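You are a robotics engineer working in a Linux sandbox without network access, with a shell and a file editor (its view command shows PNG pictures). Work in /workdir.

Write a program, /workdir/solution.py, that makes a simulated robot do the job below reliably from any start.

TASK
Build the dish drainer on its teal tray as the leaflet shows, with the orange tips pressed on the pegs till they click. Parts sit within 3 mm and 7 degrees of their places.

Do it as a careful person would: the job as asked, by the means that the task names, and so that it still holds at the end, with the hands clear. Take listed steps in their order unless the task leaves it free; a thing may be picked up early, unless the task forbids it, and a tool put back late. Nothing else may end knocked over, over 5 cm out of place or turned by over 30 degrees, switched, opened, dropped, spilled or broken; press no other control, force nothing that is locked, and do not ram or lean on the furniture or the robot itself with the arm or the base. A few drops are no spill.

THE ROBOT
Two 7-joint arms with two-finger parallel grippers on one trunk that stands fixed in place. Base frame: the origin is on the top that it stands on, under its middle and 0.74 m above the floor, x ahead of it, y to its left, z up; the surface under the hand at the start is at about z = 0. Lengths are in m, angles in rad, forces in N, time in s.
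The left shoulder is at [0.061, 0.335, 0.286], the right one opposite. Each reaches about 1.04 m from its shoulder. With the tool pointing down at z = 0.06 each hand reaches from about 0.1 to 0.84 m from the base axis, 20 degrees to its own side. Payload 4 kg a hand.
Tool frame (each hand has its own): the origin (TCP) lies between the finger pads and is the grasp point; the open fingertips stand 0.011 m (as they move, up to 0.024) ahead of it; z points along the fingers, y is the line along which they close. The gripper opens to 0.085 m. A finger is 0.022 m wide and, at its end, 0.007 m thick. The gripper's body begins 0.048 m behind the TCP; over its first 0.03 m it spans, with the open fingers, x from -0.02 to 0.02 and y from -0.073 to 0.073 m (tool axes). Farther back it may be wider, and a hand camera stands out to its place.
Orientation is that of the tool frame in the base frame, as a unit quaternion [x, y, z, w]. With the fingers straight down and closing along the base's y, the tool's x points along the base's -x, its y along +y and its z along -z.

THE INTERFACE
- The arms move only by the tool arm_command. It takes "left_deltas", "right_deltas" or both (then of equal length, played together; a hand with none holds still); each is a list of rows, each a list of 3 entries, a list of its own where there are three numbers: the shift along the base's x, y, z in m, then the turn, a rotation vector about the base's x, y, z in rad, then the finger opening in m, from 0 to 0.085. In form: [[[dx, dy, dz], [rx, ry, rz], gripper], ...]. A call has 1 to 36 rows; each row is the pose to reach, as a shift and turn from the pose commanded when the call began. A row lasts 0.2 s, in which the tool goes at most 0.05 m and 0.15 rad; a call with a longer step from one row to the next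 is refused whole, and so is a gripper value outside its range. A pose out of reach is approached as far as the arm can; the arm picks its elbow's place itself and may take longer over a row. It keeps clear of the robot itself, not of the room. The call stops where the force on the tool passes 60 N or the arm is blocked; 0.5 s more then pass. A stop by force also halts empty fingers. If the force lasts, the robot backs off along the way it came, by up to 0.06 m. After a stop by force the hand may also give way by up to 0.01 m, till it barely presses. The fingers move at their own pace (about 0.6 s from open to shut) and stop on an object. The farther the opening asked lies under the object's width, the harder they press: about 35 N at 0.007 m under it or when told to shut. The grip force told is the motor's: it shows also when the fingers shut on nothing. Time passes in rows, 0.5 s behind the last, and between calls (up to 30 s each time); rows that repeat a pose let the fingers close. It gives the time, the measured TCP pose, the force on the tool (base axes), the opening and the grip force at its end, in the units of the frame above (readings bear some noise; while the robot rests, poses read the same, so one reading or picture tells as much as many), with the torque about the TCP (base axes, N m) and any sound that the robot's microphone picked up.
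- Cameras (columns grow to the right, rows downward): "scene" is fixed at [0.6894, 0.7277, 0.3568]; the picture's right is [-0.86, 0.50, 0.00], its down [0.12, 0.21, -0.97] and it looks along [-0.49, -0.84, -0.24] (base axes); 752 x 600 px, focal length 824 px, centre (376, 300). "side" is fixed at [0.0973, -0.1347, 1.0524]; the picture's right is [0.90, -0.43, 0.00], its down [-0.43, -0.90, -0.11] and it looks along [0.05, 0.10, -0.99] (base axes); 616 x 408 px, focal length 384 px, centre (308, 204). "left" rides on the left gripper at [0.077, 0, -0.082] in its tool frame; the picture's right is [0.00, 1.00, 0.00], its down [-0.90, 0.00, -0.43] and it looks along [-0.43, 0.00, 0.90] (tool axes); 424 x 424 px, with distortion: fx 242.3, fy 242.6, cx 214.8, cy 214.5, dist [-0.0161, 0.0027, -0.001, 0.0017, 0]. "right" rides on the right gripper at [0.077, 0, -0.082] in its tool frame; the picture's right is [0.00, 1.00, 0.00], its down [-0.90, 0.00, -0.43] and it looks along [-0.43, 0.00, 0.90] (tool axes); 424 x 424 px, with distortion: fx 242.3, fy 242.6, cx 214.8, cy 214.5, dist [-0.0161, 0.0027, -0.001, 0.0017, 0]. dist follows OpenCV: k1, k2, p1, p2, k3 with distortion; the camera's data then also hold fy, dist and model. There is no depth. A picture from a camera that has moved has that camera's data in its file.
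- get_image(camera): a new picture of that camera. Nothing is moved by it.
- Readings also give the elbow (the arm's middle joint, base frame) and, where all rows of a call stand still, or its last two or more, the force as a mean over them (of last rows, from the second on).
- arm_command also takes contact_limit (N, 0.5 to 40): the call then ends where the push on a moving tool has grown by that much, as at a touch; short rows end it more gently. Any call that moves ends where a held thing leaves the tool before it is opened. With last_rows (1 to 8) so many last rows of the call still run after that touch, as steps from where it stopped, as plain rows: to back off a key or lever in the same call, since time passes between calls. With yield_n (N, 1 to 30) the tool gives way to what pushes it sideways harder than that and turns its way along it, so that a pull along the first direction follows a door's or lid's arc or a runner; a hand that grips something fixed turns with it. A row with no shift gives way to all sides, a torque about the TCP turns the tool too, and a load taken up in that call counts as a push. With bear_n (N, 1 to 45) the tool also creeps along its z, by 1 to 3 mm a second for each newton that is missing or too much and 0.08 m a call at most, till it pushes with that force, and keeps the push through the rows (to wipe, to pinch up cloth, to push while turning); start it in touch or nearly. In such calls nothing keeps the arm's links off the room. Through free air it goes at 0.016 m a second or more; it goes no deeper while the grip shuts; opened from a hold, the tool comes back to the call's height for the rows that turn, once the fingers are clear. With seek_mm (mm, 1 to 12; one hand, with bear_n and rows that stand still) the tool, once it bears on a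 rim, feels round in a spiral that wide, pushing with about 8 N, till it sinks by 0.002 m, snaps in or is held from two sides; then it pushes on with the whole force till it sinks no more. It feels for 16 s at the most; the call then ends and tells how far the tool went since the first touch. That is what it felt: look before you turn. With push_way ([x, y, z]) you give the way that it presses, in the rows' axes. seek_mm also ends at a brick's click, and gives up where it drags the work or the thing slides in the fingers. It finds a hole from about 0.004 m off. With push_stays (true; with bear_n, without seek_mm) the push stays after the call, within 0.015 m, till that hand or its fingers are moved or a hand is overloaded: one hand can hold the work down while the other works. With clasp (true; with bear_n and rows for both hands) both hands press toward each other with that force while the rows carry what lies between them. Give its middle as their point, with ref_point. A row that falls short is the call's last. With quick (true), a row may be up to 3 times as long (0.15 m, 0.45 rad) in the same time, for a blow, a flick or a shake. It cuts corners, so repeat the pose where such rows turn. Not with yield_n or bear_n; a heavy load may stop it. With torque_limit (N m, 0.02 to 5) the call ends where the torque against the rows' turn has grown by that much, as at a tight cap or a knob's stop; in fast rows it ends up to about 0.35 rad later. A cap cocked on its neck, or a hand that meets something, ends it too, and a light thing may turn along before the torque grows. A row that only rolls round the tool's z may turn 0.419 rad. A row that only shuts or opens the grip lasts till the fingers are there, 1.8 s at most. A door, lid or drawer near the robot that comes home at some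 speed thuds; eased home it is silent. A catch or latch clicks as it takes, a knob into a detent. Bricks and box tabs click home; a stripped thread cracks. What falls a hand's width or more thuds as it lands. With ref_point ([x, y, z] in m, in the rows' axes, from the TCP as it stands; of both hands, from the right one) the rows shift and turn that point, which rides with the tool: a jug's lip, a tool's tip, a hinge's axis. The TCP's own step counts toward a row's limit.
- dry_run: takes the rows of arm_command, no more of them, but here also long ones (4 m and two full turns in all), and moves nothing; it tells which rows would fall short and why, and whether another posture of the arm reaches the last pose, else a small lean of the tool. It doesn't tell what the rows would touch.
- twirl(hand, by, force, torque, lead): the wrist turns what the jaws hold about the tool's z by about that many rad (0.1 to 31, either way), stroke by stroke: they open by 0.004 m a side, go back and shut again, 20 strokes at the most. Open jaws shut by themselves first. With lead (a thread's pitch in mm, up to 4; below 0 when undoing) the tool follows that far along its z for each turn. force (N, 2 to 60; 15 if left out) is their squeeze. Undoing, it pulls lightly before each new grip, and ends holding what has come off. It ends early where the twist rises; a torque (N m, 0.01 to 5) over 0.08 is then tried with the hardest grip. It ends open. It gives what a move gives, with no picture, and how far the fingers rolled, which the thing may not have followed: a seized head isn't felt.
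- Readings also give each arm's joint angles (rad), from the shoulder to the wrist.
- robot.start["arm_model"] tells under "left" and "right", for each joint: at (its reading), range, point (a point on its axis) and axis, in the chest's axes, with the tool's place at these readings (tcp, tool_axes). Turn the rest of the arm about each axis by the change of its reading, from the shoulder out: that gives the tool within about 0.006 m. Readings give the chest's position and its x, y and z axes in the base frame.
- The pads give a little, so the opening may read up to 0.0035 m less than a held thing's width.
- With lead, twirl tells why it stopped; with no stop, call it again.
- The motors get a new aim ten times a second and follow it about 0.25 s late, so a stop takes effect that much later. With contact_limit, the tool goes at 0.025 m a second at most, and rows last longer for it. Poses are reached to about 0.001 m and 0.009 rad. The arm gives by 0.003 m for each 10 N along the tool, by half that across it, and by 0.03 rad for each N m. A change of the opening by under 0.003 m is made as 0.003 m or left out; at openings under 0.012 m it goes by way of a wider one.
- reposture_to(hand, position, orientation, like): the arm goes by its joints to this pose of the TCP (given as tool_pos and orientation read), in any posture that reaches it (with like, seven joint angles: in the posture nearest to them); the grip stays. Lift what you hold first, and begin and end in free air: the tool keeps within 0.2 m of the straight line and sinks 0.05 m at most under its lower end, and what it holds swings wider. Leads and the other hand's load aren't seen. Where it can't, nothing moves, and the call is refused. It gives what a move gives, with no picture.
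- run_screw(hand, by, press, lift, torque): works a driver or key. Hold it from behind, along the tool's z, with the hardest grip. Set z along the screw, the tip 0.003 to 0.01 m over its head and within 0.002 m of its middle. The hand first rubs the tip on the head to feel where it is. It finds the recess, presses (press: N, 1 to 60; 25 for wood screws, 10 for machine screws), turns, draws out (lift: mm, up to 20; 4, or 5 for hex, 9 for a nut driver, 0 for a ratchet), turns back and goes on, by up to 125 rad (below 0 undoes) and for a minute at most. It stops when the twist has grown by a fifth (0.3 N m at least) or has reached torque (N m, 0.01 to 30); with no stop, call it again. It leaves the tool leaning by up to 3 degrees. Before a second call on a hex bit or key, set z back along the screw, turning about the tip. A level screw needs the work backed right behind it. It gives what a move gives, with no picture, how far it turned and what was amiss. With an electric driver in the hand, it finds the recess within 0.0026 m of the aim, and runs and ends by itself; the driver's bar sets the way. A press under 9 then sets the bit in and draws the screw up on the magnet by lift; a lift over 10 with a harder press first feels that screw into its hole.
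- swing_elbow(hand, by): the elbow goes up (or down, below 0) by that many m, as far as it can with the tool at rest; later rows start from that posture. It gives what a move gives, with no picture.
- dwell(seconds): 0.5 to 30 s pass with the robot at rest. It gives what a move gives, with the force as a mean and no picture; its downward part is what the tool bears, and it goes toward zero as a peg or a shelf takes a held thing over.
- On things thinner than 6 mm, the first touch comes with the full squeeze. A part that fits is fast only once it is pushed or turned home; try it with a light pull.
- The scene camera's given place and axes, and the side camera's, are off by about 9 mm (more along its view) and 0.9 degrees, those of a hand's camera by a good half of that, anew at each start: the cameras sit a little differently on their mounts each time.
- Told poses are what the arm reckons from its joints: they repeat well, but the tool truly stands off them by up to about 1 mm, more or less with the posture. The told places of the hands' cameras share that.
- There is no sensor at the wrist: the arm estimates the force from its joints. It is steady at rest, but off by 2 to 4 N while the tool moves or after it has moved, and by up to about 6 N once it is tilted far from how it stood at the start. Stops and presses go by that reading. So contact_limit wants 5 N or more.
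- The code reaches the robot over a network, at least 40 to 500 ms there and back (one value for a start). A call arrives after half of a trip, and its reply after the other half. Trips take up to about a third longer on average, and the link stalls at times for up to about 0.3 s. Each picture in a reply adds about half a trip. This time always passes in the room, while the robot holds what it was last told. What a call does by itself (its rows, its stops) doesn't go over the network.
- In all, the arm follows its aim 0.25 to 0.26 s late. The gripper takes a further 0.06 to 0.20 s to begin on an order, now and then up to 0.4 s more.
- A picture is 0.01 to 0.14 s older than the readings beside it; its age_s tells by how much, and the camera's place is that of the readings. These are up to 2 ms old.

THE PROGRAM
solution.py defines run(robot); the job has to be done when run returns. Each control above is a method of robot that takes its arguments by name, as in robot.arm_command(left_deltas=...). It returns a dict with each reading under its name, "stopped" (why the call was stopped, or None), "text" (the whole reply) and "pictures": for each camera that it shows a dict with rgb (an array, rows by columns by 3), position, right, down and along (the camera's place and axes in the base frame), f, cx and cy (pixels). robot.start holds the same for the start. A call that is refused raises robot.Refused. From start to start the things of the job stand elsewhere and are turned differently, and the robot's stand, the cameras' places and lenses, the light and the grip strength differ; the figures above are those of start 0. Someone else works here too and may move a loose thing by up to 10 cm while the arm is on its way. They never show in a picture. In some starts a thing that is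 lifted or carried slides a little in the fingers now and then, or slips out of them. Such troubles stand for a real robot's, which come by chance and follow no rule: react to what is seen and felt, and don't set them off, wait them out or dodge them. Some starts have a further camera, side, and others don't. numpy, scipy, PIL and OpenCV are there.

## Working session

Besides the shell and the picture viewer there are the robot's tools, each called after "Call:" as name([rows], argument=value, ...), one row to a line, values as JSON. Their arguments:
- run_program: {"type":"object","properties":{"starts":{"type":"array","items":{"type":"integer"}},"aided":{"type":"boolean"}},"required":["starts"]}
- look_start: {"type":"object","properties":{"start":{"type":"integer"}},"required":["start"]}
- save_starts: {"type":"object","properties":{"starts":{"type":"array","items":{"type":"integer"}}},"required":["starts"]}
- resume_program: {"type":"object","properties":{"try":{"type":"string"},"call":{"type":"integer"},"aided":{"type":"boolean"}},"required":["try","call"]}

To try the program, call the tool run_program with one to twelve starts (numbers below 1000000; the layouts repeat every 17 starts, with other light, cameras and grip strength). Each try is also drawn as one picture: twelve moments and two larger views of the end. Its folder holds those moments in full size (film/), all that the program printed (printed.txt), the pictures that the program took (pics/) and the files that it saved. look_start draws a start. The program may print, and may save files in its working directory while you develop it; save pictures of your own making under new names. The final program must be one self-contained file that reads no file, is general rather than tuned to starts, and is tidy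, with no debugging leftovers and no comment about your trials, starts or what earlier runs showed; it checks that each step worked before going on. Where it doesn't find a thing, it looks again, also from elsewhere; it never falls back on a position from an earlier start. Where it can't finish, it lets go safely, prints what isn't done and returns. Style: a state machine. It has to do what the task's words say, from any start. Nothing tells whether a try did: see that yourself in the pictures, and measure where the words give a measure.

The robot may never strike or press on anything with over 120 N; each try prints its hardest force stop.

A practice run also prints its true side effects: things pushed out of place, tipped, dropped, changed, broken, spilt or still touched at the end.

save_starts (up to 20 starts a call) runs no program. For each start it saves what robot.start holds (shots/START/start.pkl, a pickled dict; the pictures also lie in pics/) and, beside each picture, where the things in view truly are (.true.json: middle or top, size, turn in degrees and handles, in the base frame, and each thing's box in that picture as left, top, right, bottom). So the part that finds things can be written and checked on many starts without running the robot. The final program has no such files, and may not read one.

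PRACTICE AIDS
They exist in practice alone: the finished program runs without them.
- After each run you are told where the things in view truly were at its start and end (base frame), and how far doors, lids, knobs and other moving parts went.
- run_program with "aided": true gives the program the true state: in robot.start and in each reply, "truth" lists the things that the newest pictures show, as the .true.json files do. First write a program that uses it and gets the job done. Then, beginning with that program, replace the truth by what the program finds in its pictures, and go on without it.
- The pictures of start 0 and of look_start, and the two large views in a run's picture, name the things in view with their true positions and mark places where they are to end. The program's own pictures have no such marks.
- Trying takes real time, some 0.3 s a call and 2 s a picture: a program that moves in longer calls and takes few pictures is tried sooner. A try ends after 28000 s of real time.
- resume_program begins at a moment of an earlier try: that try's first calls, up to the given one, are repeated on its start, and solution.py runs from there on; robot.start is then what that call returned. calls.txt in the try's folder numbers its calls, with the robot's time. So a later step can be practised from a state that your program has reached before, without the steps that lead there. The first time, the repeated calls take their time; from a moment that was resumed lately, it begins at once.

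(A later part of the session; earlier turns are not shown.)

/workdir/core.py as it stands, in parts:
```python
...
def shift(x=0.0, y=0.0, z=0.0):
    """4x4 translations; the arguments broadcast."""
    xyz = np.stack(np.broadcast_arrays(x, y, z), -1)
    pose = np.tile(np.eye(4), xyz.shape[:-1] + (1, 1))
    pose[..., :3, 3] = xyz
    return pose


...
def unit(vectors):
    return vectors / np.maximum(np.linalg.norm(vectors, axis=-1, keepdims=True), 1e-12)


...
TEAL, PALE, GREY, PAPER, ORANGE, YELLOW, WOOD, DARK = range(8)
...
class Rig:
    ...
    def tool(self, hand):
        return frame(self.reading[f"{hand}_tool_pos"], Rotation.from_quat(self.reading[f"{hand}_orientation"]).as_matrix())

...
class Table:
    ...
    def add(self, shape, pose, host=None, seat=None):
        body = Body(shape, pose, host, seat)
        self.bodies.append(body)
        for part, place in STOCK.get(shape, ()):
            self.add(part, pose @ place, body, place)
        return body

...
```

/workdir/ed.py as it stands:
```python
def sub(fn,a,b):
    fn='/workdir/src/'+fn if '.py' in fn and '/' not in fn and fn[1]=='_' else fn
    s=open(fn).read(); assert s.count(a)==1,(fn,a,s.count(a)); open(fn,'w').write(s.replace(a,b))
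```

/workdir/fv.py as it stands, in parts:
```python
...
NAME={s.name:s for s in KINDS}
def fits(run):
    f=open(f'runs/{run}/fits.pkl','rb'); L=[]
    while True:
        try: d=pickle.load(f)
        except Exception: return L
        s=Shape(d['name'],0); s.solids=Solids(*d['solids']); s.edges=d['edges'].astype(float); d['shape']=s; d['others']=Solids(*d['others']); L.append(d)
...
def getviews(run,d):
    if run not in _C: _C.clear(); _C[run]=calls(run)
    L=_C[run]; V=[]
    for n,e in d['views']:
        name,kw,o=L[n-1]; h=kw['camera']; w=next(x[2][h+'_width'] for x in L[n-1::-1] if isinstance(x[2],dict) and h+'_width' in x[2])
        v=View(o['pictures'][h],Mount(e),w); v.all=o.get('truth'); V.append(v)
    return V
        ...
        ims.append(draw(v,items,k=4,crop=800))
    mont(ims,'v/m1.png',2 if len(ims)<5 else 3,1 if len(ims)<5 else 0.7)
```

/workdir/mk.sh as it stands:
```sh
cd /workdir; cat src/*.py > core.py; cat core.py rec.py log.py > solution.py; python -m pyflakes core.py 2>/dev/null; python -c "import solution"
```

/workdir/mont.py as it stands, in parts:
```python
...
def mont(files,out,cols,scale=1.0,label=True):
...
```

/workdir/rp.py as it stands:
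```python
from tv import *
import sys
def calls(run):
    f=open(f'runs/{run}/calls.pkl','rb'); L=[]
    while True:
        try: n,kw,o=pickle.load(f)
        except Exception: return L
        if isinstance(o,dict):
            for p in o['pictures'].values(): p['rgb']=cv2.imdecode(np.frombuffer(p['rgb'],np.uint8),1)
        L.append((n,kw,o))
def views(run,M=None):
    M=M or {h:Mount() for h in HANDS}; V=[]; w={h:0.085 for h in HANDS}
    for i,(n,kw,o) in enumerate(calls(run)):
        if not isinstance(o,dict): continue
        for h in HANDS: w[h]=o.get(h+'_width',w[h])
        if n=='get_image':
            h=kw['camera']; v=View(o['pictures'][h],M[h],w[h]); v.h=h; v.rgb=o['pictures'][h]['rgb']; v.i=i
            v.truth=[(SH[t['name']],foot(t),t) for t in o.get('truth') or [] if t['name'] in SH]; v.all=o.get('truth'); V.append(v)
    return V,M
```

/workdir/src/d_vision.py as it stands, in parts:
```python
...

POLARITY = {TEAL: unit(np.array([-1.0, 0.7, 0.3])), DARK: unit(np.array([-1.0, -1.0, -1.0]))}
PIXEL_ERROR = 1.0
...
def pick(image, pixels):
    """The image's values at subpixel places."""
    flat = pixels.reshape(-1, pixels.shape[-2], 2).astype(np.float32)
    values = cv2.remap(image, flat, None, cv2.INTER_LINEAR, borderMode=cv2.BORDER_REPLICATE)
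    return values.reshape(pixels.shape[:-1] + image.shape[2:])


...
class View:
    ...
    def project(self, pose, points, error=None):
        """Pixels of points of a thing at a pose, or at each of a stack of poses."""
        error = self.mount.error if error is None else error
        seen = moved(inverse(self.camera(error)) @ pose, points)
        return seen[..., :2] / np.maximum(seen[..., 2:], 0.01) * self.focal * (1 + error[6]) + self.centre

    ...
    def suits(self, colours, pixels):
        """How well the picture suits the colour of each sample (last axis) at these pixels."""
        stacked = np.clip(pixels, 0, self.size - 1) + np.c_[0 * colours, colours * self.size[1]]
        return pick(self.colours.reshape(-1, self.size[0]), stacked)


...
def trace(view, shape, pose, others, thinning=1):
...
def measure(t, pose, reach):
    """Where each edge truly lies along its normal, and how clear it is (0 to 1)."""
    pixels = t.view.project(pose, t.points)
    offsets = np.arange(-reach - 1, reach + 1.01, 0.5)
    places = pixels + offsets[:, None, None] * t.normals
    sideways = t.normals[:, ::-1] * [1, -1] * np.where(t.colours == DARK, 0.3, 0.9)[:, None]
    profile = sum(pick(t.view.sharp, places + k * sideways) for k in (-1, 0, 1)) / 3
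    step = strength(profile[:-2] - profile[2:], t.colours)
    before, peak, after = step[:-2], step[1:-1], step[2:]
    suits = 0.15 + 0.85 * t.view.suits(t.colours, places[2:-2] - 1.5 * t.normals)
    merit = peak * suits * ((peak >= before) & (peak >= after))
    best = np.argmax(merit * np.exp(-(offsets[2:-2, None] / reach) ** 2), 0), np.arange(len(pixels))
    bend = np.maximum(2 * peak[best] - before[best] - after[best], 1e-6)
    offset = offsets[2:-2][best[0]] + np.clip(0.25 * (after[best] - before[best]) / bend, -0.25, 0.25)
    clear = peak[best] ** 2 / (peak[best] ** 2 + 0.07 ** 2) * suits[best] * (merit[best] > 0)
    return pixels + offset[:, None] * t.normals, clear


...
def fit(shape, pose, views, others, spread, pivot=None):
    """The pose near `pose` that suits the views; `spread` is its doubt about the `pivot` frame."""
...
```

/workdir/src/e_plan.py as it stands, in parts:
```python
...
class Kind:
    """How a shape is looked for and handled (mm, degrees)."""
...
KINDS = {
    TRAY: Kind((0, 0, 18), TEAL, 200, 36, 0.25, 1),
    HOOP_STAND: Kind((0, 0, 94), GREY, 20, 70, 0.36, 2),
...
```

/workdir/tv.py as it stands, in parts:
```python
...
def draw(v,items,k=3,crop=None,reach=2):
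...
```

```bash
cd /workdir; for s in 0 4 6 1 2; do echo == $s; grep -m3 -B3 "tray NO" runs/012_start$s/log.txt | cut -c1-150 | head -8; done; echo; sed -n 12,50p runs/012_start3/log.txt | cut -c1-190; grep -B12 -A3 -m2 "insert RAISED" runs/012_start6/log.txt | cut -c1-190;  grep -B8 -A3 -m2 "insert RAISED" runs/012_start0/log.txt | cut -c1-190
```

```text
== 0
     #139 cup ok q0.76 s140 d[ 0.4  0.1 -0. ] r0.1 tilt 0.4 err [ 0.3 -0.7  0.4] ttilt 0
  align -> INSERT #139 t270 cpu0.8 misfit [ 0.   0.3 16. ] lean 0.3 w54.0
     #140 play {'contact_limit': 7} off [ 0.8 -0.4  2.7] F[1.6, 0.6, 1.6] w54.0 stopped in row 10 (right hand): the force on the tool changed by as mu
     #141 tray NO q0.44 s78 d[-0.2  0.2  0. ] r0.1 tilt 0.2 err [-0.9 -0.3 -1.4] ttilt 0
--
     #223 tray ok q0.52 s121 d[-1.   0.1 -0.1] r0.5 tilt 0.1 err [-0.7 -0.7 -1.5] ttilt 0
     #223 peg ok q0.60 s113 d[-0.8 -0.   0.9] r0.9 tilt 0.8 err [-0.8 -1.5 -0.5] ttilt 0
  carry -> ALIGN #223 t400 cpu0.3 misfit [ -0.5  -0.1 127.4] lean 0.7 w12.0
== 4
  approach -> GRASP #208 t390 cpu0.3 
     #211 peg ok q0.60 s90 d[ 0.1  0.1 -0.2] r0.3 tilt 0.2 err [-0.2 -1.  -0.4] ttilt 0
  grasp -> CARRY #213 t398 cpu0.1 
     #215 tray NO q0.48 s170 d[-2.6 -0.1 -0.2] r0.3 tilt 0.3 err [ 1.6 -2.  -1.3] ttilt 0
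  carry -> FIND #215 t402 cpu0.2 
     search tray q0.58 s371 [285. -27.  -1.] t0 | q0.58 s371 [285. -27.  -1.] t0 | q0.34 s378 [285. -27.  -1.] t0 | q0.12 s382 [278.  12.  -1.] t0
  find -> CARRY #222 t416 cpu2.5 
     #224 tray NO q0.46 s169 d[-1.3 -1.5  0.6] r0.1 tilt 0.4 err [ 0.3 -0.7 -2. ] ttilt 0
== 6
  approach -> GRASP #275 t518 cpu0.1 
     #278 tip ok q0.67 s58 d[ 0.6 -0.4  0.7] r0.1 tilt 0.1 err [2.1 0.2 0.1] ttilt 0
  grasp -> CARRY #280 t529 cpu0.1 
     #282 tray NO q0.38 s106 d[ 1.   0.5 -0.8] r0.1 tilt 0.0 err [ 0.4  0.8 -0.3] ttilt 0
  carry -> FIND #282 t532 cpu0.2 
     search tray q0.55 s287 [295.  94.  -0.] t0 | q0.50 s297 [295.  94.  -0.] t0 | q0.06 s297 [271. 125.  -0.] t0 | q0.05 s309 [263. 121.  -0.] t0
  find -> CARRY #289 t545 cpu2.3 
     #292 tray NO q0.42 s106 d[ 3.3  1.  -1.5] r0.5 tilt 0.2 err [ 0.9  1.1 -1. ] ttilt 0
== 1
     #129 tray ok q0.53 s125 d[-0.1  1.2  0.4] r0.1 tilt 0.1 err [-1.2  1.3 -0.9] ttilt 0
     #129 cup ok q0.66 s142 d[-0.5  0.9 -2. ] r0.6 tilt 0.9 err [-1.1  0.2 -1. ] ttilt 1
  carry -> ALIGN #129 t263 cpu0.3 misfit [ -0.1   0.2 124.1] lean 0.9 w54.0
     #131 tray NO q0.43 s93 d[-1.2 -0.7 -0.9] r0.1 tilt 0.1 err [-1.2  1.3 -0.9] ttilt 0
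  align -> FIND #131 t268 cpu0.1 
     search tray q0.31 s313 [288. -64.  -1.] t0 | q0.31 s313 [288. -64.  -1.] t0 | q0.28 s338 [288. -52.  -1.] t0 | q0.11 s328 [274. -19.   0.] t0
  find -> CARRY #138 t283 cpu2.6 
     #140 tray NO q0.33 s125 d[ 1.  -0.5  0.5] r0.1 tilt 0.1 err [  2.1 -70.9  -1.9] ttilt 0
== 2
     #131 tray ok q0.53 s121 d[-0.3  0.5 -0.4] r0.2 tilt 0.1 err [-1.2  0.8 -1.3] ttilt 0
     #131 cup ok q0.69 s139 d[ 0.6  1.3 -1.4] r0.3 tilt 0.5 err [-1.   0.8 -1.2] ttilt 0
  carry -> ALIGN #131 t283 cpu0.3 misfit [  0.5   0.5 125.4] lean 0.4 w54.0
     #133 tray NO q0.48 s83 d[ 0.  -0.  -0.4] r0.2 tilt 0.2 err [-1.2  0.8 -1.3] ttilt 0
  align -> FIND #133 t288 cpu0.1 
     search tray q0.31 s234 [255. 147.  -2.] t0 | q0.27 s290 [208.  24.  -2.] t0 | q0.27 s294 [244. 119.  -2.] t0 | q0.24 s310 [212.  34.  -1.] t0
  find -> CARRY #140 t304 cpu3.3 
     #142 tray NO q0.29 s119 d[0.9 5.8 1.6] r0.2 tilt 0.0 err [20.9 56.3 -2.6] ttilt 0

  choose -> APPROACH #44 t112 cpu0.1 ==== hoop 1 left lean 0 cost 0.4 at [390. 230.   8.] tilt 0.3
     #47 hoop stand ok q0.71 s569 d[-0.4 -1.   0.4] r0.2 tilt 0.3 err [-0.5  1.5  0.5] ttilt 0
     #47 hoop ok q0.83 s93 d[ 0.1 -0.2  0.1] r0.2 tilt 0.3 err [-0.3  1.3  0.9] ttilt 0
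  approach -> GRASP #47 t140 cpu0.6 
     #50 hoop ok q0.82 s106 d[ 0.4 -0.2 -0.2] r0.3 tilt 0.5 err [-0.   1.1  0.8] ttilt 0
  grasp -> CARRY #52 t149 cpu0.1 
     #54 tray ok q0.77 s350 d[ 0.  -0.6 -0.1] r0.1 tilt 0.0 err [ 0.   0.6 -0.9] ttilt 0
     #54 hoop ok q0.66 s122 d[-0.  -1.1  1.3] r2.1 tilt 0.8 err [-0.2 -0.4  1.8] ttilt 0
  carry -> ALIGN #54 t152 cpu0.4 misfit [ -0.9   0.4 127.3] lean 0.8 w12.7
     #56 tray ok q0.77 s330 d[-0.7 -0.2  0.1] r0.1 tilt 0.1 err [-0.7  0.4 -0.7] ttilt 0
     #56 hoop ok q0.67 s121 d[0.3 0.  0.6] r0.1 tilt 0.5 err [ 0.3 -0.3  2.3] ttilt 0
     #58 tray ok q0.78 s307 d[ 0.2 -0.1 -0.1] r0.0 tilt 0.1 err [-0.5  0.3 -0.9] ttilt 0
     #58 hoop ok q0.69 s122 d[-0.2 -0.3  0.1] r0.2 tilt 0.3 err [-0.1 -0.2  2.6] ttilt 1
  align -> INSERT #58 t160 cpu0.7 misfit [ 0.2 -0.4 20. ] lean 0.2 w12.7
     #59 play {'contact_limit': 7} off [ 0.4 -0.4 17.9] F[-1.6, 1.4, 2.3] w12.7 stopped in row 6 (left hand): the force on the tool changed by as much as w 
  insert RAISED Blocked() line raise Blocked
     left 15.9
  recover -> CARRY #60 t165 cpu0.0 
     #62 tray ok q0.78 s351 d[0.4 0.2 0.2] r0.1 tilt 0.1 err [-0.2  0.6 -0.7] ttilt 0
     #62 hoop ok q0.66 s121 d[-0.3 -1.   0.1] r0.8 tilt 0.3 err [0.3 0.1 2.8] ttilt 0
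  carry -> ALIGN #62 t167 cpu0.4 misfit [ -0.    0.6 126.1] lean 0.3 w12.7
     #64 tray ok q0.78 s333 d[-0.3 -0.  -0.2] r0.1 tilt 0.1 err [-0.4  0.5 -0.9] ttilt 0
     #64 hoop ok q0.68 s121 d[ 0.7 -0.2 -0.1] r0.1 tilt 0.3 err [ 0.2 -0.3  2.2] ttilt 0
     #66 tray ok q0.77 s303 d[-0.1 -0.1  0. ] r0.0 tilt 0.1 err [-0.5  0.4 -0.9] ttilt 0
     #66 hoop ok q0.68 s121 d[-0.6  0.3  0.3] r0.3 tilt 0.2 err [-0.3 -0.1  3. ] ttilt 1
  align -> INSERT #66 t175 cpu0.7 misfit [ 0.3 -0.3 20.4] lean 0.1 w12.7
     #67 play {'contact_limit': 7} off [ 0.5 -1.3 18.2] F[-1.6, 1.4, 2.3] w12.7 stopped in row 6 (left hand): the force on the tool changed by as much as w 
  insert RAISED Blocked() line raise Blocked
     left 16.2
  recover -> CARRY #68 t180 cpu0.0 
     #70 tray ok q0.79 s347 d[ 0.5  0.3 -0. ] r0.1 tilt 0.1 err [ 0.   0.7 -0.9] ttilt 0
     #70 hoop ok q0.66 s121 d[ 0.  -0.5 -0.5] r0.4 tilt 0.4 err [ 0.1 -0.8  1.8] ttilt 1
  carry -> ALIGN #70 t182 cpu0.4 misfit [ -1.   -0.4 125.2] lean 0.4 w12.7
     #72 tray ok q0.78 s335 d[-0.7 -0.1  0. ] r0.1 tilt 0.1 err [-0.6  0.6 -0.9] ttilt 0
     #72 hoop ok q0.69 s121 d[0.1 0.  0.4] r0.1 tilt 0.4 err [ 0.4 -0.   2.1] ttilt 0
     #74 tray ok q0.77 s305 d[-0.1 -0.3  0. ] r0.1 tilt 0.1 err [-0.7  0.2 -0.9] ttilt 0
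     #74 hoop ok q0.68 s121 d[-0.1 -0.  -0. ] r0.1 tilt 0.4 err [-0.  -0.2  2. ] ttilt 1
  align -> INSERT #74 t190 cpu0.7 misfit [ 0.4  0.2 19.3] lean 0.4 w12.7
     #75 play {'contact_limit': 7} off [ 0.2 -0.7 17.9] F[-0.6, 1.5, 1.6] w12.7 stopped in row 6 (left hand): the force on the tool changed by as much as w 
  approach -> GRASP #126 t270 cpu0.1 
     #129 cup ok q0.68 s132 d[-0.3 -0.1  0.7] r0.1 tilt 0.2 err [1.2 0.6 1.4] ttilt 0
  grasp -> CARRY #131 t279 cpu0.1 
     #133 tray ok q0.64 s134 d[-1.2 -0.1 -1. ] r0.3 tilt 0.1 err [-0.3  0.3 -2. ] ttilt 0
     #133 cup ok q0.72 s132 d[-1.1 -0.5 -0.1] r0.4 tilt 0.1 err [0.1 0.4 1.7] ttilt 0
  carry -> ALIGN #133 t283 cpu0.3 misfit [ -1.   -0.1 125.8] lean 0.2 w54.0
     #135 tray ok q0.58 s113 d[-1.  -0.7  0.7] r0.1 tilt 0.0 err [-1.3 -0.4 -1.3] ttilt 0
     #135 cup ok q0.73 s132 d[ 0.3  0.2 -0.4] r0.3 tilt 0.2 err [0.5 0.4 1.1] ttilt 0
     #137 tray ok q0.56 s109 d[-0.2 -0.3 -0.1] r0.1 tilt 0.1 err [-1.6 -0.7 -1.4] ttilt 0
     #137 cup ok q0.73 s132 d[ 0.1  0.1 -0.1] r0.1 tilt 0.1 err [0.8 0.1 1.4] ttilt 0
  align -> INSERT #137 t290 cpu0.6 misfit [-0.3 -0.5 15.8] lean 0.1 w54.0
     #138 play {'contact_limit': 7} off [-0.1  0.5 15.3] F[-3.8, -3.0, 0.3] w54.0 stopped in row 5 (right hand): the force on the tool changed by as much as  
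  insert RAISED Blocked() line raise Blocked
     left 13.4
  recover -> CARRY #139 t294 cpu0.0 
     #141 tray ok q0.73 s99 d[2.2 1.8 0.1] r0.4 tilt 0.1 err [ 0.6  1.1 -1.3] ttilt 0
     #141 cup ok q0.71 s132 d[-0.2  0.1  0.2] r0.3 tilt 0.4 err [0.2 0.6 1.1] ttilt 0
  carry -> ALIGN #141 t296 cpu0.3 misfit [ -0.1   2.4 126.8] lean 0.5 w54.0
     #143 tray ok q0.57 s112 d[-2.2 -1.6  0.2] r0.4 tilt 0.1 err [-1.6 -0.4 -1.2] ttilt 0
     #143 cup ok q0.73 s132 d[ 0.2 -0.   0.3] r0.2 tilt 0.3 err [-0.1  0.3  1.2] ttilt 0
     #145 tray ok q0.55 s107 d[-0.3 -0.6 -0.2] r0.0 tilt 0.1 err [-1.9 -1.1 -1.4] ttilt 0
     #145 cup ok q0.74 s132 d[-0.2 -0.1 -0.2] r0.2 tilt 0.4 err [0.1 0.3 1.7] ttilt 0
     #147 tray ok q0.56 s109 d[0.4 0.4 0.2] r0.0 tilt 0.1 err [-1.5 -0.7 -1.2] ttilt 0
     #147 cup ok q0.73 s132 d[ 0.4 -0.1 -0.3] r0.1 tilt 0.3 err [0.  0.4 0.8] ttilt 0
  align -> INSERT #147 t304 cpu0.8 misfit [ 0.5  0.1 16.1] lean 0.4 w54.0
     #148 play {'contact_limit': 7} off [-0.2  0.1 15.4] F[-3.7, -0.6, 0.9] w54.0 stopped in row 5 (right hand): the force on the tool changed by as much as  
  insert RAISED Blocked() line raise Blocked
     left 13.4
  recover -> CARRY #149 t309 cpu0.0 
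     #151 tray ok q0.68 s114 d[ 1.8  1.6 -0.5] r0.3 tilt 0.1 err [ 0.3  0.9 -1.6] ttilt 0
     #194 tray ok q0.78 s76 d[-0.   0.1 -0.1] r0.2 tilt 0.0 err [ 0.2 -0.6 -1.1] ttilt 0
     #194 peg ok q0.58 s101 d[-0.4 -0.1  0.2] r0.6 tilt 0.8 err [0.4 0.1 0.8] ttilt 1
     #196 tray ok q0.80 s75 d[ 0.1 -0.2  0. ] r0.1 tilt 0.0 err [ 0.3 -0.8 -1.1] ttilt 0
     #196 peg ok q0.58 s101 d[-0.6 -0.1  0.4] r0.6 tilt 0.7 err [ 1.1 -0.4  2.2] ttilt 1
     #198 tray ok q0.78 s75 d[-0.3  0.   0.1] r0.1 tilt 0.0 err [-0.  -0.7 -0.9] ttilt 0
     #198 peg ok q0.60 s100 d[-0.1 -0.   0.6] r0.4 tilt 0.4 err [ 0.6 -0.1  2.6] ttilt 2
  align -> INSERT #198 t361 cpu0.9 misfit [ 0.2  0.4 23.8] lean 0.4 w12.0
     #199 play {'contact_limit': 7} off [ 0.1 -0.   5.3] F[1.7, 0.1, 0.4] w12.0 stopped in row 11 (right hand): the force on the tool changed by as much as 
  insert RAISED Blocked() line raise Blocked
     left 3.3
  recover -> CARRY #200 t367 cpu0.0 
     #202 tray ok q0.64 s135 d[ 0.4 -0.2 -0. ] r0.1 tilt 0.1 err [ 0.4 -1.  -1. ] ttilt 0
```

```bash
cd /workdir; cat > fv2.py <<'E'
# fv2.py RUN:n[:name] ... overlays from several runs
from fv import *
ims=[]; crop=800
for a in sys.argv[1:]:
    if a.isdigit(): crop=int(a); continue
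    p=a.split(':'); run=p[0] if '_' in p[0] else p[0].replace('.','_start').zfill(0); n=int(p[1])
    D=[d for d in fits(run) if d['n']==n][::-1]
    if len(p)>2: D.sort(key=lambda d:not d['name'].startswith(p[2]))
    v=getviews(run,D[0])[0]; seen=set(); items=[]
    for d in D:
        if d['name'] not in seen: items.append((d['shape'],d['result'],d['others'])); seen.add(d['name'])
    ims.append(draw(v,items,k=4,crop=crop) if crop else draw(v,items,k=2))
mont(ims,'v/m1.png',2 if len(ims)<5 else 3,0.9 if len(ims)<5 else 0.7)
E
python fv2.py 0 012.0:141 012.4:215 012.6:282 012.1:131 012.6:137 012.3:58
```

```text
(no output)
```

View /workdir/v/m1.png

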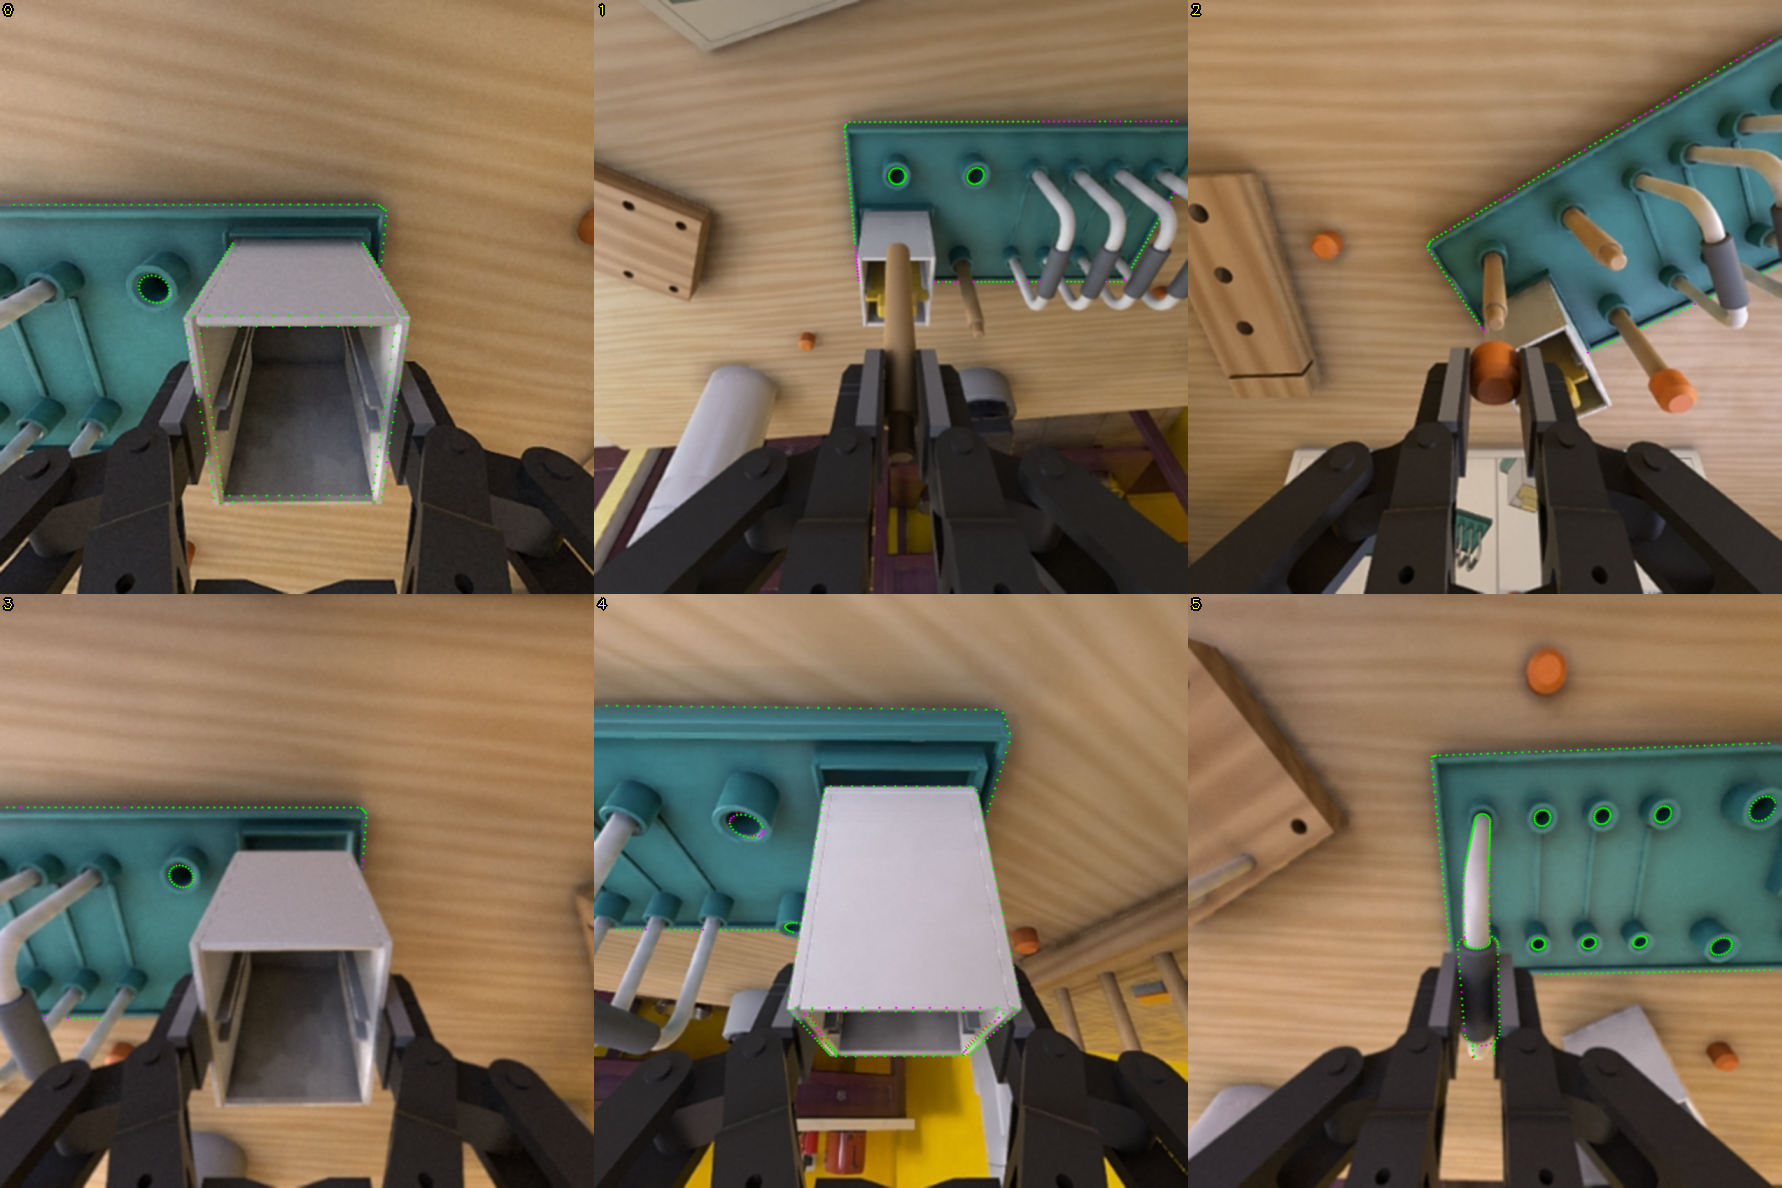

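```bash
cd /workdir; cat > t13.py <<'E'
from fv import *
import matplotlib
ims=[]
for run,n in (('012_start0',141),('012_start4',215),('012_start6',282),('012_start1',131),('012_start6',137)):
    d=[d for d in fits(run) if d['n']==n and d['name']=='tray'][0]
    v=getviews(run,d)[0]; t=trace(v,d['shape'],d['result'],d['others'])
    px=v.project(d['result'],t.points); q,c=measure(t,d['result'],2)
    miss=((q-px)*t.normals).sum(1)
    for nm,m in (('bottom',t.points[:,2]<0.002),('top',(t.points[:,2]>0.016)&(t.colours==TEAL)),('ring',t.colours==DARK)):
        if m.sum()<3: continue
        print(run,n,nm,m.sum(),'clear %.2f miss %.2f+-%.2f'%(c[m].mean(),miss[m].mean(),miss[m].std()),'suits',[round(float(v.suits(t.colours,q-k*t.normals)[0][m].mean()),2) for k in (0.5,1.5,2.5,3.5)])
        if nm!='ring':
            prof=np.array([pick(v.sharp,px[m]+k*t.normals[m]).mean(0) for k in range(-4,5)])
            print('    ',(prof*100).round().astype(int).T.tolist())
E
sed -i 's/^import matplotlib$//' t13.py; sed -i 's/v.suits(t.colours,q-k\*t.normals)\[0\]\[m\]/v.suits(t.colours,q-k*t.normals)[m]/' t13.py; python t13.py
```

```text
012_start0 141 bottom 44 clear 0.43 miss -0.36+-0.22 suits [0.54, 0.89, 1.0, 0.99]
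     [[54, 49, 47, 56, 63, 61, 61, 64, 69], [75, 69, 65, 69, 69, 60, 56, 57, 61], [77, 71, 67, 68, 65, 54, 48, 48, 50]]
012_start0 141 top 8 clear 0.47 miss 0.40+-0.37 suits [0.23, 0.63, 0.74, 0.75]
     [[49, 53, 59, 59, 63, 75, 84, 87, 87], [62, 68, 74, 71, 67, 69, 70, 70, 68], [63, 68, 72, 66, 58, 55, 54, 51, 47]]
012_start0 141 ring 24 clear 0.98 miss 0.08+-0.81 suits [0.9, 1.0, 1.0, 1.0]
012_start4 215 bottom 65 clear 0.42 miss -0.63+-0.29 suits [0.37, 0.8, 0.96, 1.0]
     [[38, 36, 38, 45, 54, 62, 68, 72, 76], [60, 54, 52, 52, 54, 56, 59, 61, 64], [57, 52, 49, 47, 46, 45, 46, 47, 49]]
012_start4 215 top 87 clear 0.47 miss -0.04+-0.40 suits [0.28, 0.66, 0.79, 0.77]
     [[37, 36, 50, 66, 79, 88, 93, 95, 97], [52, 53, 66, 78, 82, 82, 81, 82, 83], [50, 51, 64, 73, 71, 67, 65, 65, 66]]
012_start4 215 ring 48 clear 0.97 miss 0.02+-0.50 suits [0.93, 1.0, 1.0, 1.0]
012_start6 282 bottom 64 clear 0.31 miss -0.16+-0.58 suits [0.27, 0.68, 0.95, 1.0]
     [[55, 52, 47, 49, 58, 59, 62, 67, 72], [84, 73, 62, 58, 58, 52, 49, 51, 54], [79, 63, 46, 40, 39, 34, 31, 33, 35]]
012_start6 282 top 46 clear 0.56 miss -0.01+-0.17 suits [0.29, 0.76, 0.9, 0.91]
     [[26, 32, 51, 73, 93, 107, 113, 116, 118], [43, 51, 70, 87, 95, 97, 97, 97, 98], [41, 49, 68, 83, 87, 85, 82, 82, 82]]
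012_start1 131 bottom 52 clear 0.43 miss -0.23+-0.28 suits [0.58, 0.91, 1.0, 1.0]
     [[51, 49, 48, 51, 57, 60, 63, 66, 69], [75, 70, 65, 63, 62, 59, 57, 57, 59], [78, 72, 67, 63, 59, 53, 48, 48, 49]]
012_start1 131 top 16 clear 0.47 miss 0.05+-0.33 suits [0.23, 0.67, 0.88, 0.88]
     [[33, 41, 54, 69, 83, 96, 103, 105, 106], [50, 59, 71, 79, 84, 86, 85, 85, 85], [52, 60, 69, 74, 73, 70, 67, 65, 64]]
012_start1 131 ring 24 clear 0.95 miss -0.29+-0.87 suits [0.92, 1.0, 1.0, 1.0]
012_start6 137 bottom 38 clear 0.66 miss -0.10+-0.16 suits [0.67, 0.99, 1.0, 1.0]
     [[47, 47, 48, 54, 62, 68, 72, 76, 80], [78, 77, 75, 74, 71, 66, 64, 65, 69], [82, 80, 78, 74, 68, 59, 55, 55, 57]]
012_start6 137 top 33 clear 0.69 miss -0.05+-0.16 suits [0.35, 0.87, 0.96, 0.96]
     [[26, 32, 48, 64, 85, 105, 114, 116, 117], [51, 58, 72, 81, 89, 95, 96, 96, 96], [55, 62, 73, 78, 79, 79, 76, 74, 74]]
012_start6 137 ring 36 clear 0.77 miss -0.48+-1.30 suits [0.75, 0.93, 0.99, 1.0]
```

```bash
cd /workdir; python fv2.py 800 012.3:54:hoop 012.3:58:hoop 012.3:66:hoop 012.0:57:hoop 2>&1 | tail -3; grep -A14 -m1 "grasp -> CARRY" runs/012_start0/log.txt | cut -c1-150; python - <<'E'
from fv import *
for run,ns in (('012_start3',(50,54,58,66,74)),):
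    for d in fits(run):
        if d['n'] in ns and d['name'] in('hoop','tray'):
            v=getviews(run,d)[0]
            t=[t for t in v.all if SH.get(t['name']) is NAME[d['name']]]
            t=min(t,key=lambda t:np.linalg.norm(t['centre']-d['result'][:3,3]-[0,0,0.045]))
            print(d['n'],d['name'],d['result'][:3,3]*1000,Rotation.from_matrix(d['result'][:3,:3]).as_euler('xyz',True),t['centre'],t['yaw'],t['tilt'],t['foot_top_z'], 'tool',Rotation.from_matrix(v.tool[:3,:3]).as_euler('xyz',True))
E
```

```text
    v=getviews(run,D[0])[0]; seen=set(); items=[]
                   ~^^^
IndexError: list index out of range
  grasp -> CARRY #52 t137 cpu0.1 
     #54 tray ok q0.75 s344 d[-0.3 -0.9 -0.1] r0.1 tilt 0.1 err [-2.2 -1.6 -0.9] ttilt 0
     #54 hoop ok q0.71 s136 d[-0.8  0.8 -0. ] r0.9 tilt 0.8 err [-1.  -0.3 -0.1] ttilt 1
  carry -> ALIGN #54 t140 cpu0.4 misfit [  1.8  -0.4 125.7] lean 0.9 w12.9
     #56 tray ok q0.73 s335 d[-0.5  0.   0.3] r0.2 tilt 0.1 err [-2.7 -1.6 -0.6] ttilt 0
     #56 hoop ok q0.73 s136 d[ 0.  -0.   0.5] r0.1 tilt 0.1 err [-1.  -0.3  0.9] ttilt 0
     #58 tray ok q0.72 s312 d[ 0.2 -0.1 -0.1] r0.0 tilt 0.1 err [-2.5 -1.7 -0.8] ttilt 0
     #58 hoop ok q0.72 s136 d[ 0.3  0.1 -0.2] r0.1 tilt 0.2 err [-1.5 -0.8  0.8] ttilt 0
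  align -> INSERT #58 t146 cpu0.6 misfit [ 0.3 -0.3 20.2] lean 0.1 w12.9
     #59 play {'contact_limit': 7} off [0.3 0.1 2.3] F[1.1, 1.8, -0.3] w12.9 stopped in row 11 (left hand): the force on the tool changed by as much a
     #60 tray ok q0.70 s277 d[ 0.1  0.1 -0.2] r0.1 tilt 0.1 err [-2.4 -1.6 -0.9] ttilt 0
     #60 hoop ok q0.70 s110 d[0.2 0.5 0.2] r0.7 tilt 0.2 err [-0.6  0.4  0.6] ttilt 0
  insert -> RELEASE #60 t150 cpu0.3 misfit [ 0.5 -0.2  0.2] lean 0.1 w12.9 left 0.6
  release -> CHECK #62 t153 cpu0.0 
     #63 tray ok q0.73 s340 d[ 0.2  0.1 -0.1] r0.1 tilt 0.1 err [-2.2 -1.5 -1.1] ttilt 0
50 hoop [390.31 228.22   8.26] [ -0.46   0.1  120.41] [0.39, 0.227, 0.053] -60.0 0 [0.008, 0.099] tool [-179.89   -0.03   30.25]
54 tray [323.02  -3.38  -0.05] [ -0.01   0.05 -88.35] [0.323, -0.004, 0.017] -88.0 0 [0.0, 0.034] tool [-179.94    0.05    1.93]
54 hoop [319.56 104.01 141.31] [ 0.29  0.73 93.8 ] [0.32, 0.105, 0.185] -88.0 0 [0.14, 0.231] tool [-179.94    0.05    1.93]
58 tray [322.48  -3.64  -0.07] [ -0.04   0.07 -88.4 ] [0.323, -0.004, 0.017] -88.0 0 [0.0, 0.034] tool [-178.97   -0.45   -0.42]
58 hoop [319.82 105.03  34.12] [ 0.05 -0.25 91.37] [0.32, 0.105, 0.077] -91.0 1 [0.032, 0.123] tool [-178.97   -0.45   -0.42]
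66 tray [322.46  -3.59  -0.06] [ -0.01   0.11 -88.38] [0.323, -0.004, 0.017] -88.0 0 [0.0, 0.034] tool [-178.34   -0.75   -0.2 ]
66 hoop [319.74 105.07  34.51] [-0.09 -0.21 91.51] [0.32, 0.105, 0.077] -90.0 1 [0.032, 0.123] tool [-178.34   -0.75   -0.2 ]
74 tray [322.3   -3.75  -0.07] [ -0.08   0.12 -88.43] [0.323, -0.004, 0.017] -88.0 0 [0.0, 0.034] tool [-177.85   -0.85   -0.13]
74 hoop [319.16 105.07  33.49] [-0.24 -0.31 91.55] [0.319, 0.105, 0.077] -90.0 1 [0.031, 0.123] tool [-177.85   -0.85   -0.13]
```

View /workdir/v/m1.png

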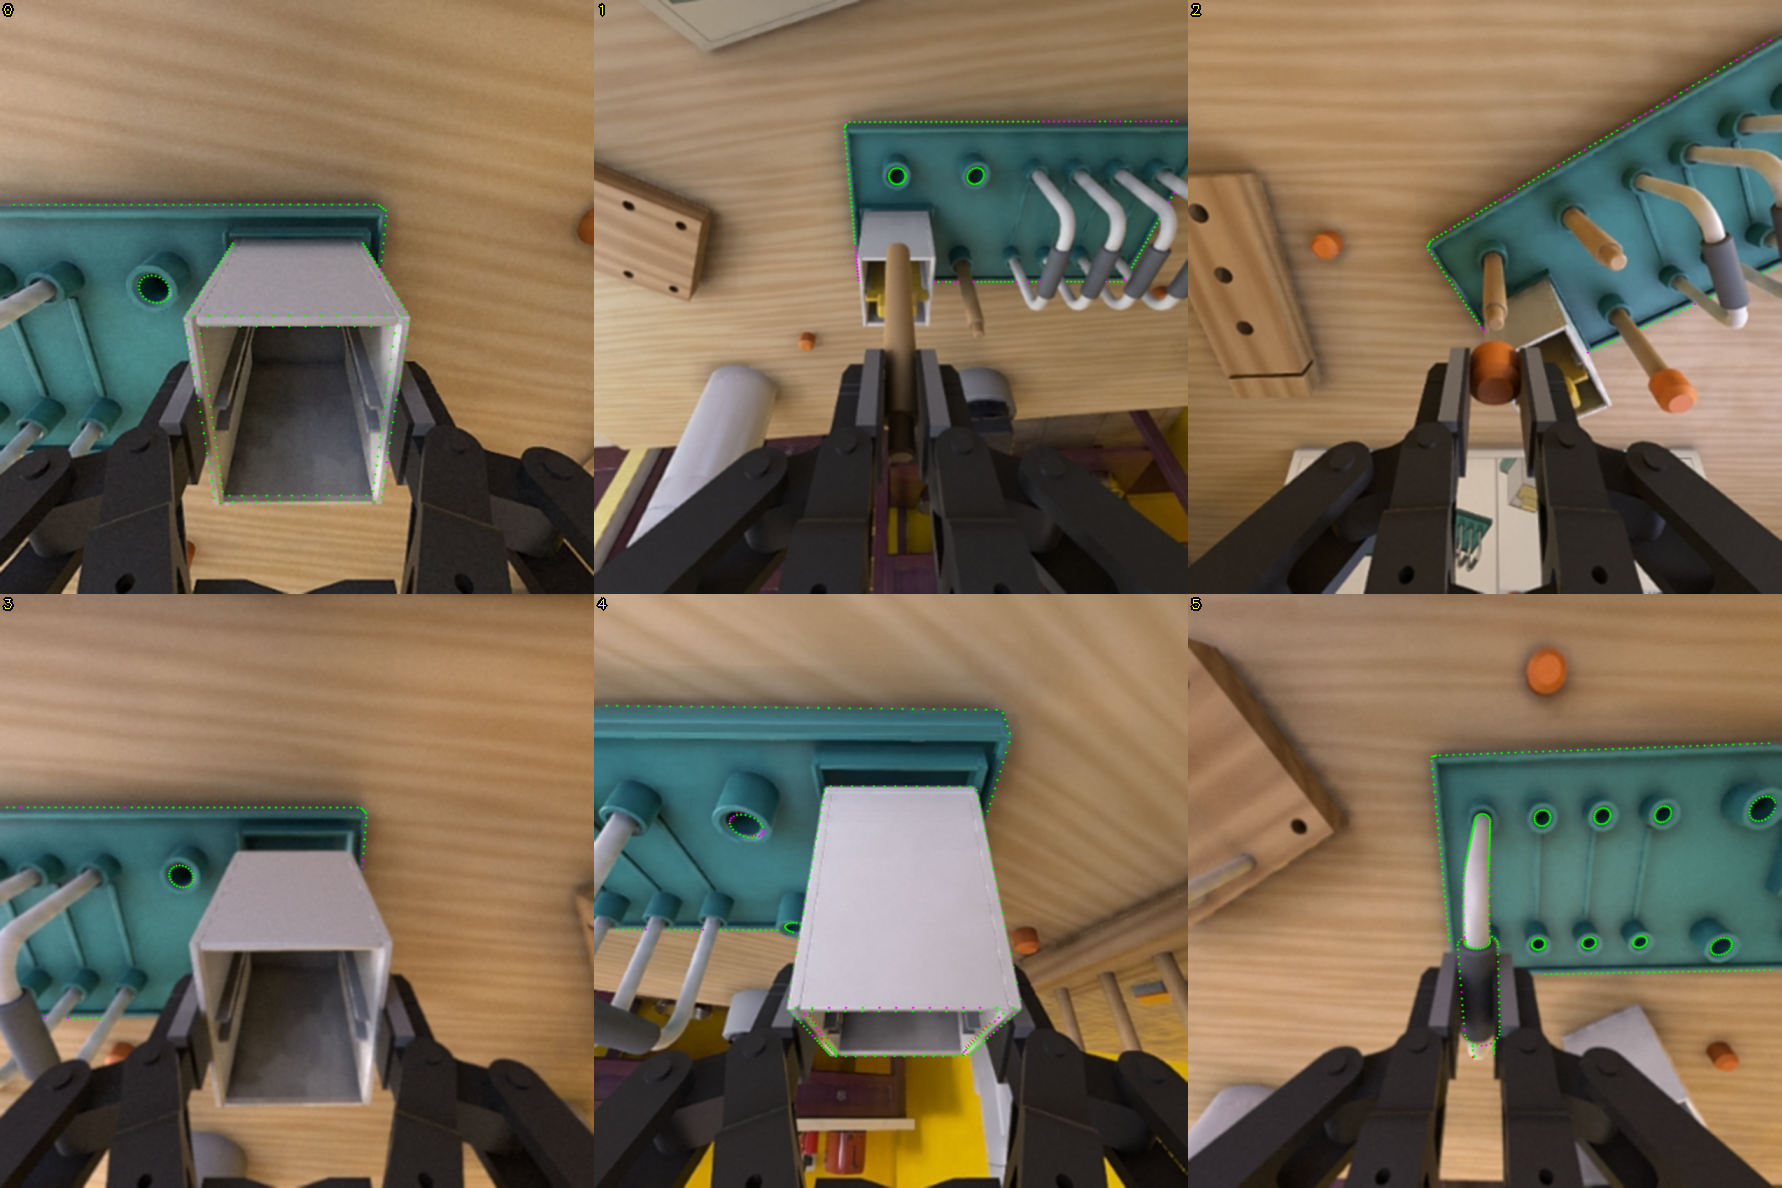

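```bash
cd /workdir; python - <<'E'
from ed import sub
sub('d_vision.py','POLARITY = {TEAL: unit(np.array([-1.0, 0.7, 0.3])),','POLARITY = {TEAL: 2 * unit(np.array([-1.0, 0.7, 0.3])),')
sub('d_vision.py','places[2:-2] - 1.5 * t.normals)','places[2:-2] - np.where(t.colours == TEAL, 2.5, 1.5)[:, None] * t.normals)')
sub('e_plan.py','TRAY: Kind((0, 0, 18), TEAL, 200, 36, 0.25, 1)','TRAY: Kind((0, 0, 18), TEAL, 200, 72, 0.25, 1)')
E
sh mk.sh
cat > t12.py <<'E'
from fv import *
for run in sys.argv[1:]:
    out=[]
    F=[d for d in fits(run) if d['name']=='tray']
    bad=next((i for i,d in enumerate(F) if d['q']<0.5),len(F))
    for d in F[:bad:6]+F[bad-1:bad+1]:
        s=d['shape']; V=getviews(run,d)
        R=[fit(s,d['result']@shift(x,y),V,d['others'],d['spread']) for x,y in ((0,0),(0.025,0),(-0.05,0),(0,0.03))]
        out.append(f"{d['n']}: {d['q']:.2f}>"+'/'.join(f'{x.quality:.2f}' for x in R))
    print(run,'  '.join(out))
E
python t12.py 012_start0 012_start1 012_start2 012_start4 012_start6
```

```text
012_start0 54: 0.75>0.84/0.54/0.26/0.12  74: 0.67>0.76/0.48/0.27/0.08  94: 0.59>0.72/0.38/0.25/0.12  114: 0.62>0.79/0.30/0.30/0.20  137: 0.53>0.74/0.48/0.52/0.11  139: 0.54>0.75/0.47/0.53/0.13  141: 0.44>0.65/0.29/0.32/0.04
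012_start1 54: 0.72>0.83/0.53/0.24/0.12  74: 0.68>0.82/0.49/0.24/0.06  95: 0.58>0.69/0.37/0.24/0.12  115: 0.53>0.69/0.29/0.30/0.15  129: 0.53>0.73/0.39/0.38/0.15  131: 0.43>0.66/0.41/0.39/0.09
012_start2 53: 0.79>0.88/0.58/0.26/0.14  66: 0.76>0.85/0.56/0.29/0.12  86: 0.77>0.87/0.55/0.36/0.06  113: 0.69>0.84/0.32/0.31/0.17  131: 0.53>0.74/0.41/0.39/0.15  133: 0.48>0.72/0.50/0.49/0.07
012_start4 71: 0.76>0.86/0.65/0.41/0.15  92: 0.73>0.83/0.56/0.34/0.04  114: 0.69>0.82/0.54/0.35/0.12  134: 0.61>0.78/0.34/0.32/0.19  154: 0.64>0.75/0.16/0.40/0.12  178: 0.69>0.78/0.25/0.40/0.20  199: 0.64>0.75/0.38/0.43/0.17  206: 0.72>0.84/0.47/0.46/0.19  215: 0.48>0.69/0.33/0.38/0.15
012_start6 52: 0.85>0.91/0.59/0.26/0.16  73: 0.80>0.90/0.51/0.37/0.22  94: 0.81>0.90/0.41/0.30/0.14  115: 0.76>0.88/0.35/0.32/0.20  137: 0.56>0.70/0.42/0.43/0.08  153: 0.58>0.71/0.44/0.45/0.11  169: 0.56>0.71/0.44/0.45/0.09  189: 0.78>0.87/0.45/0.48/0.11  212: 0.75>0.88/0.66/0.58/0.03  236: 0.64>0.74/0.43/0.43/0.10  263: 0.65>0.81/0.60/0.63/0.26  273: 0.66>0.84/0.59/0.63/0.25  282: 0.38>0.70/0.44/0.42/0.09
```

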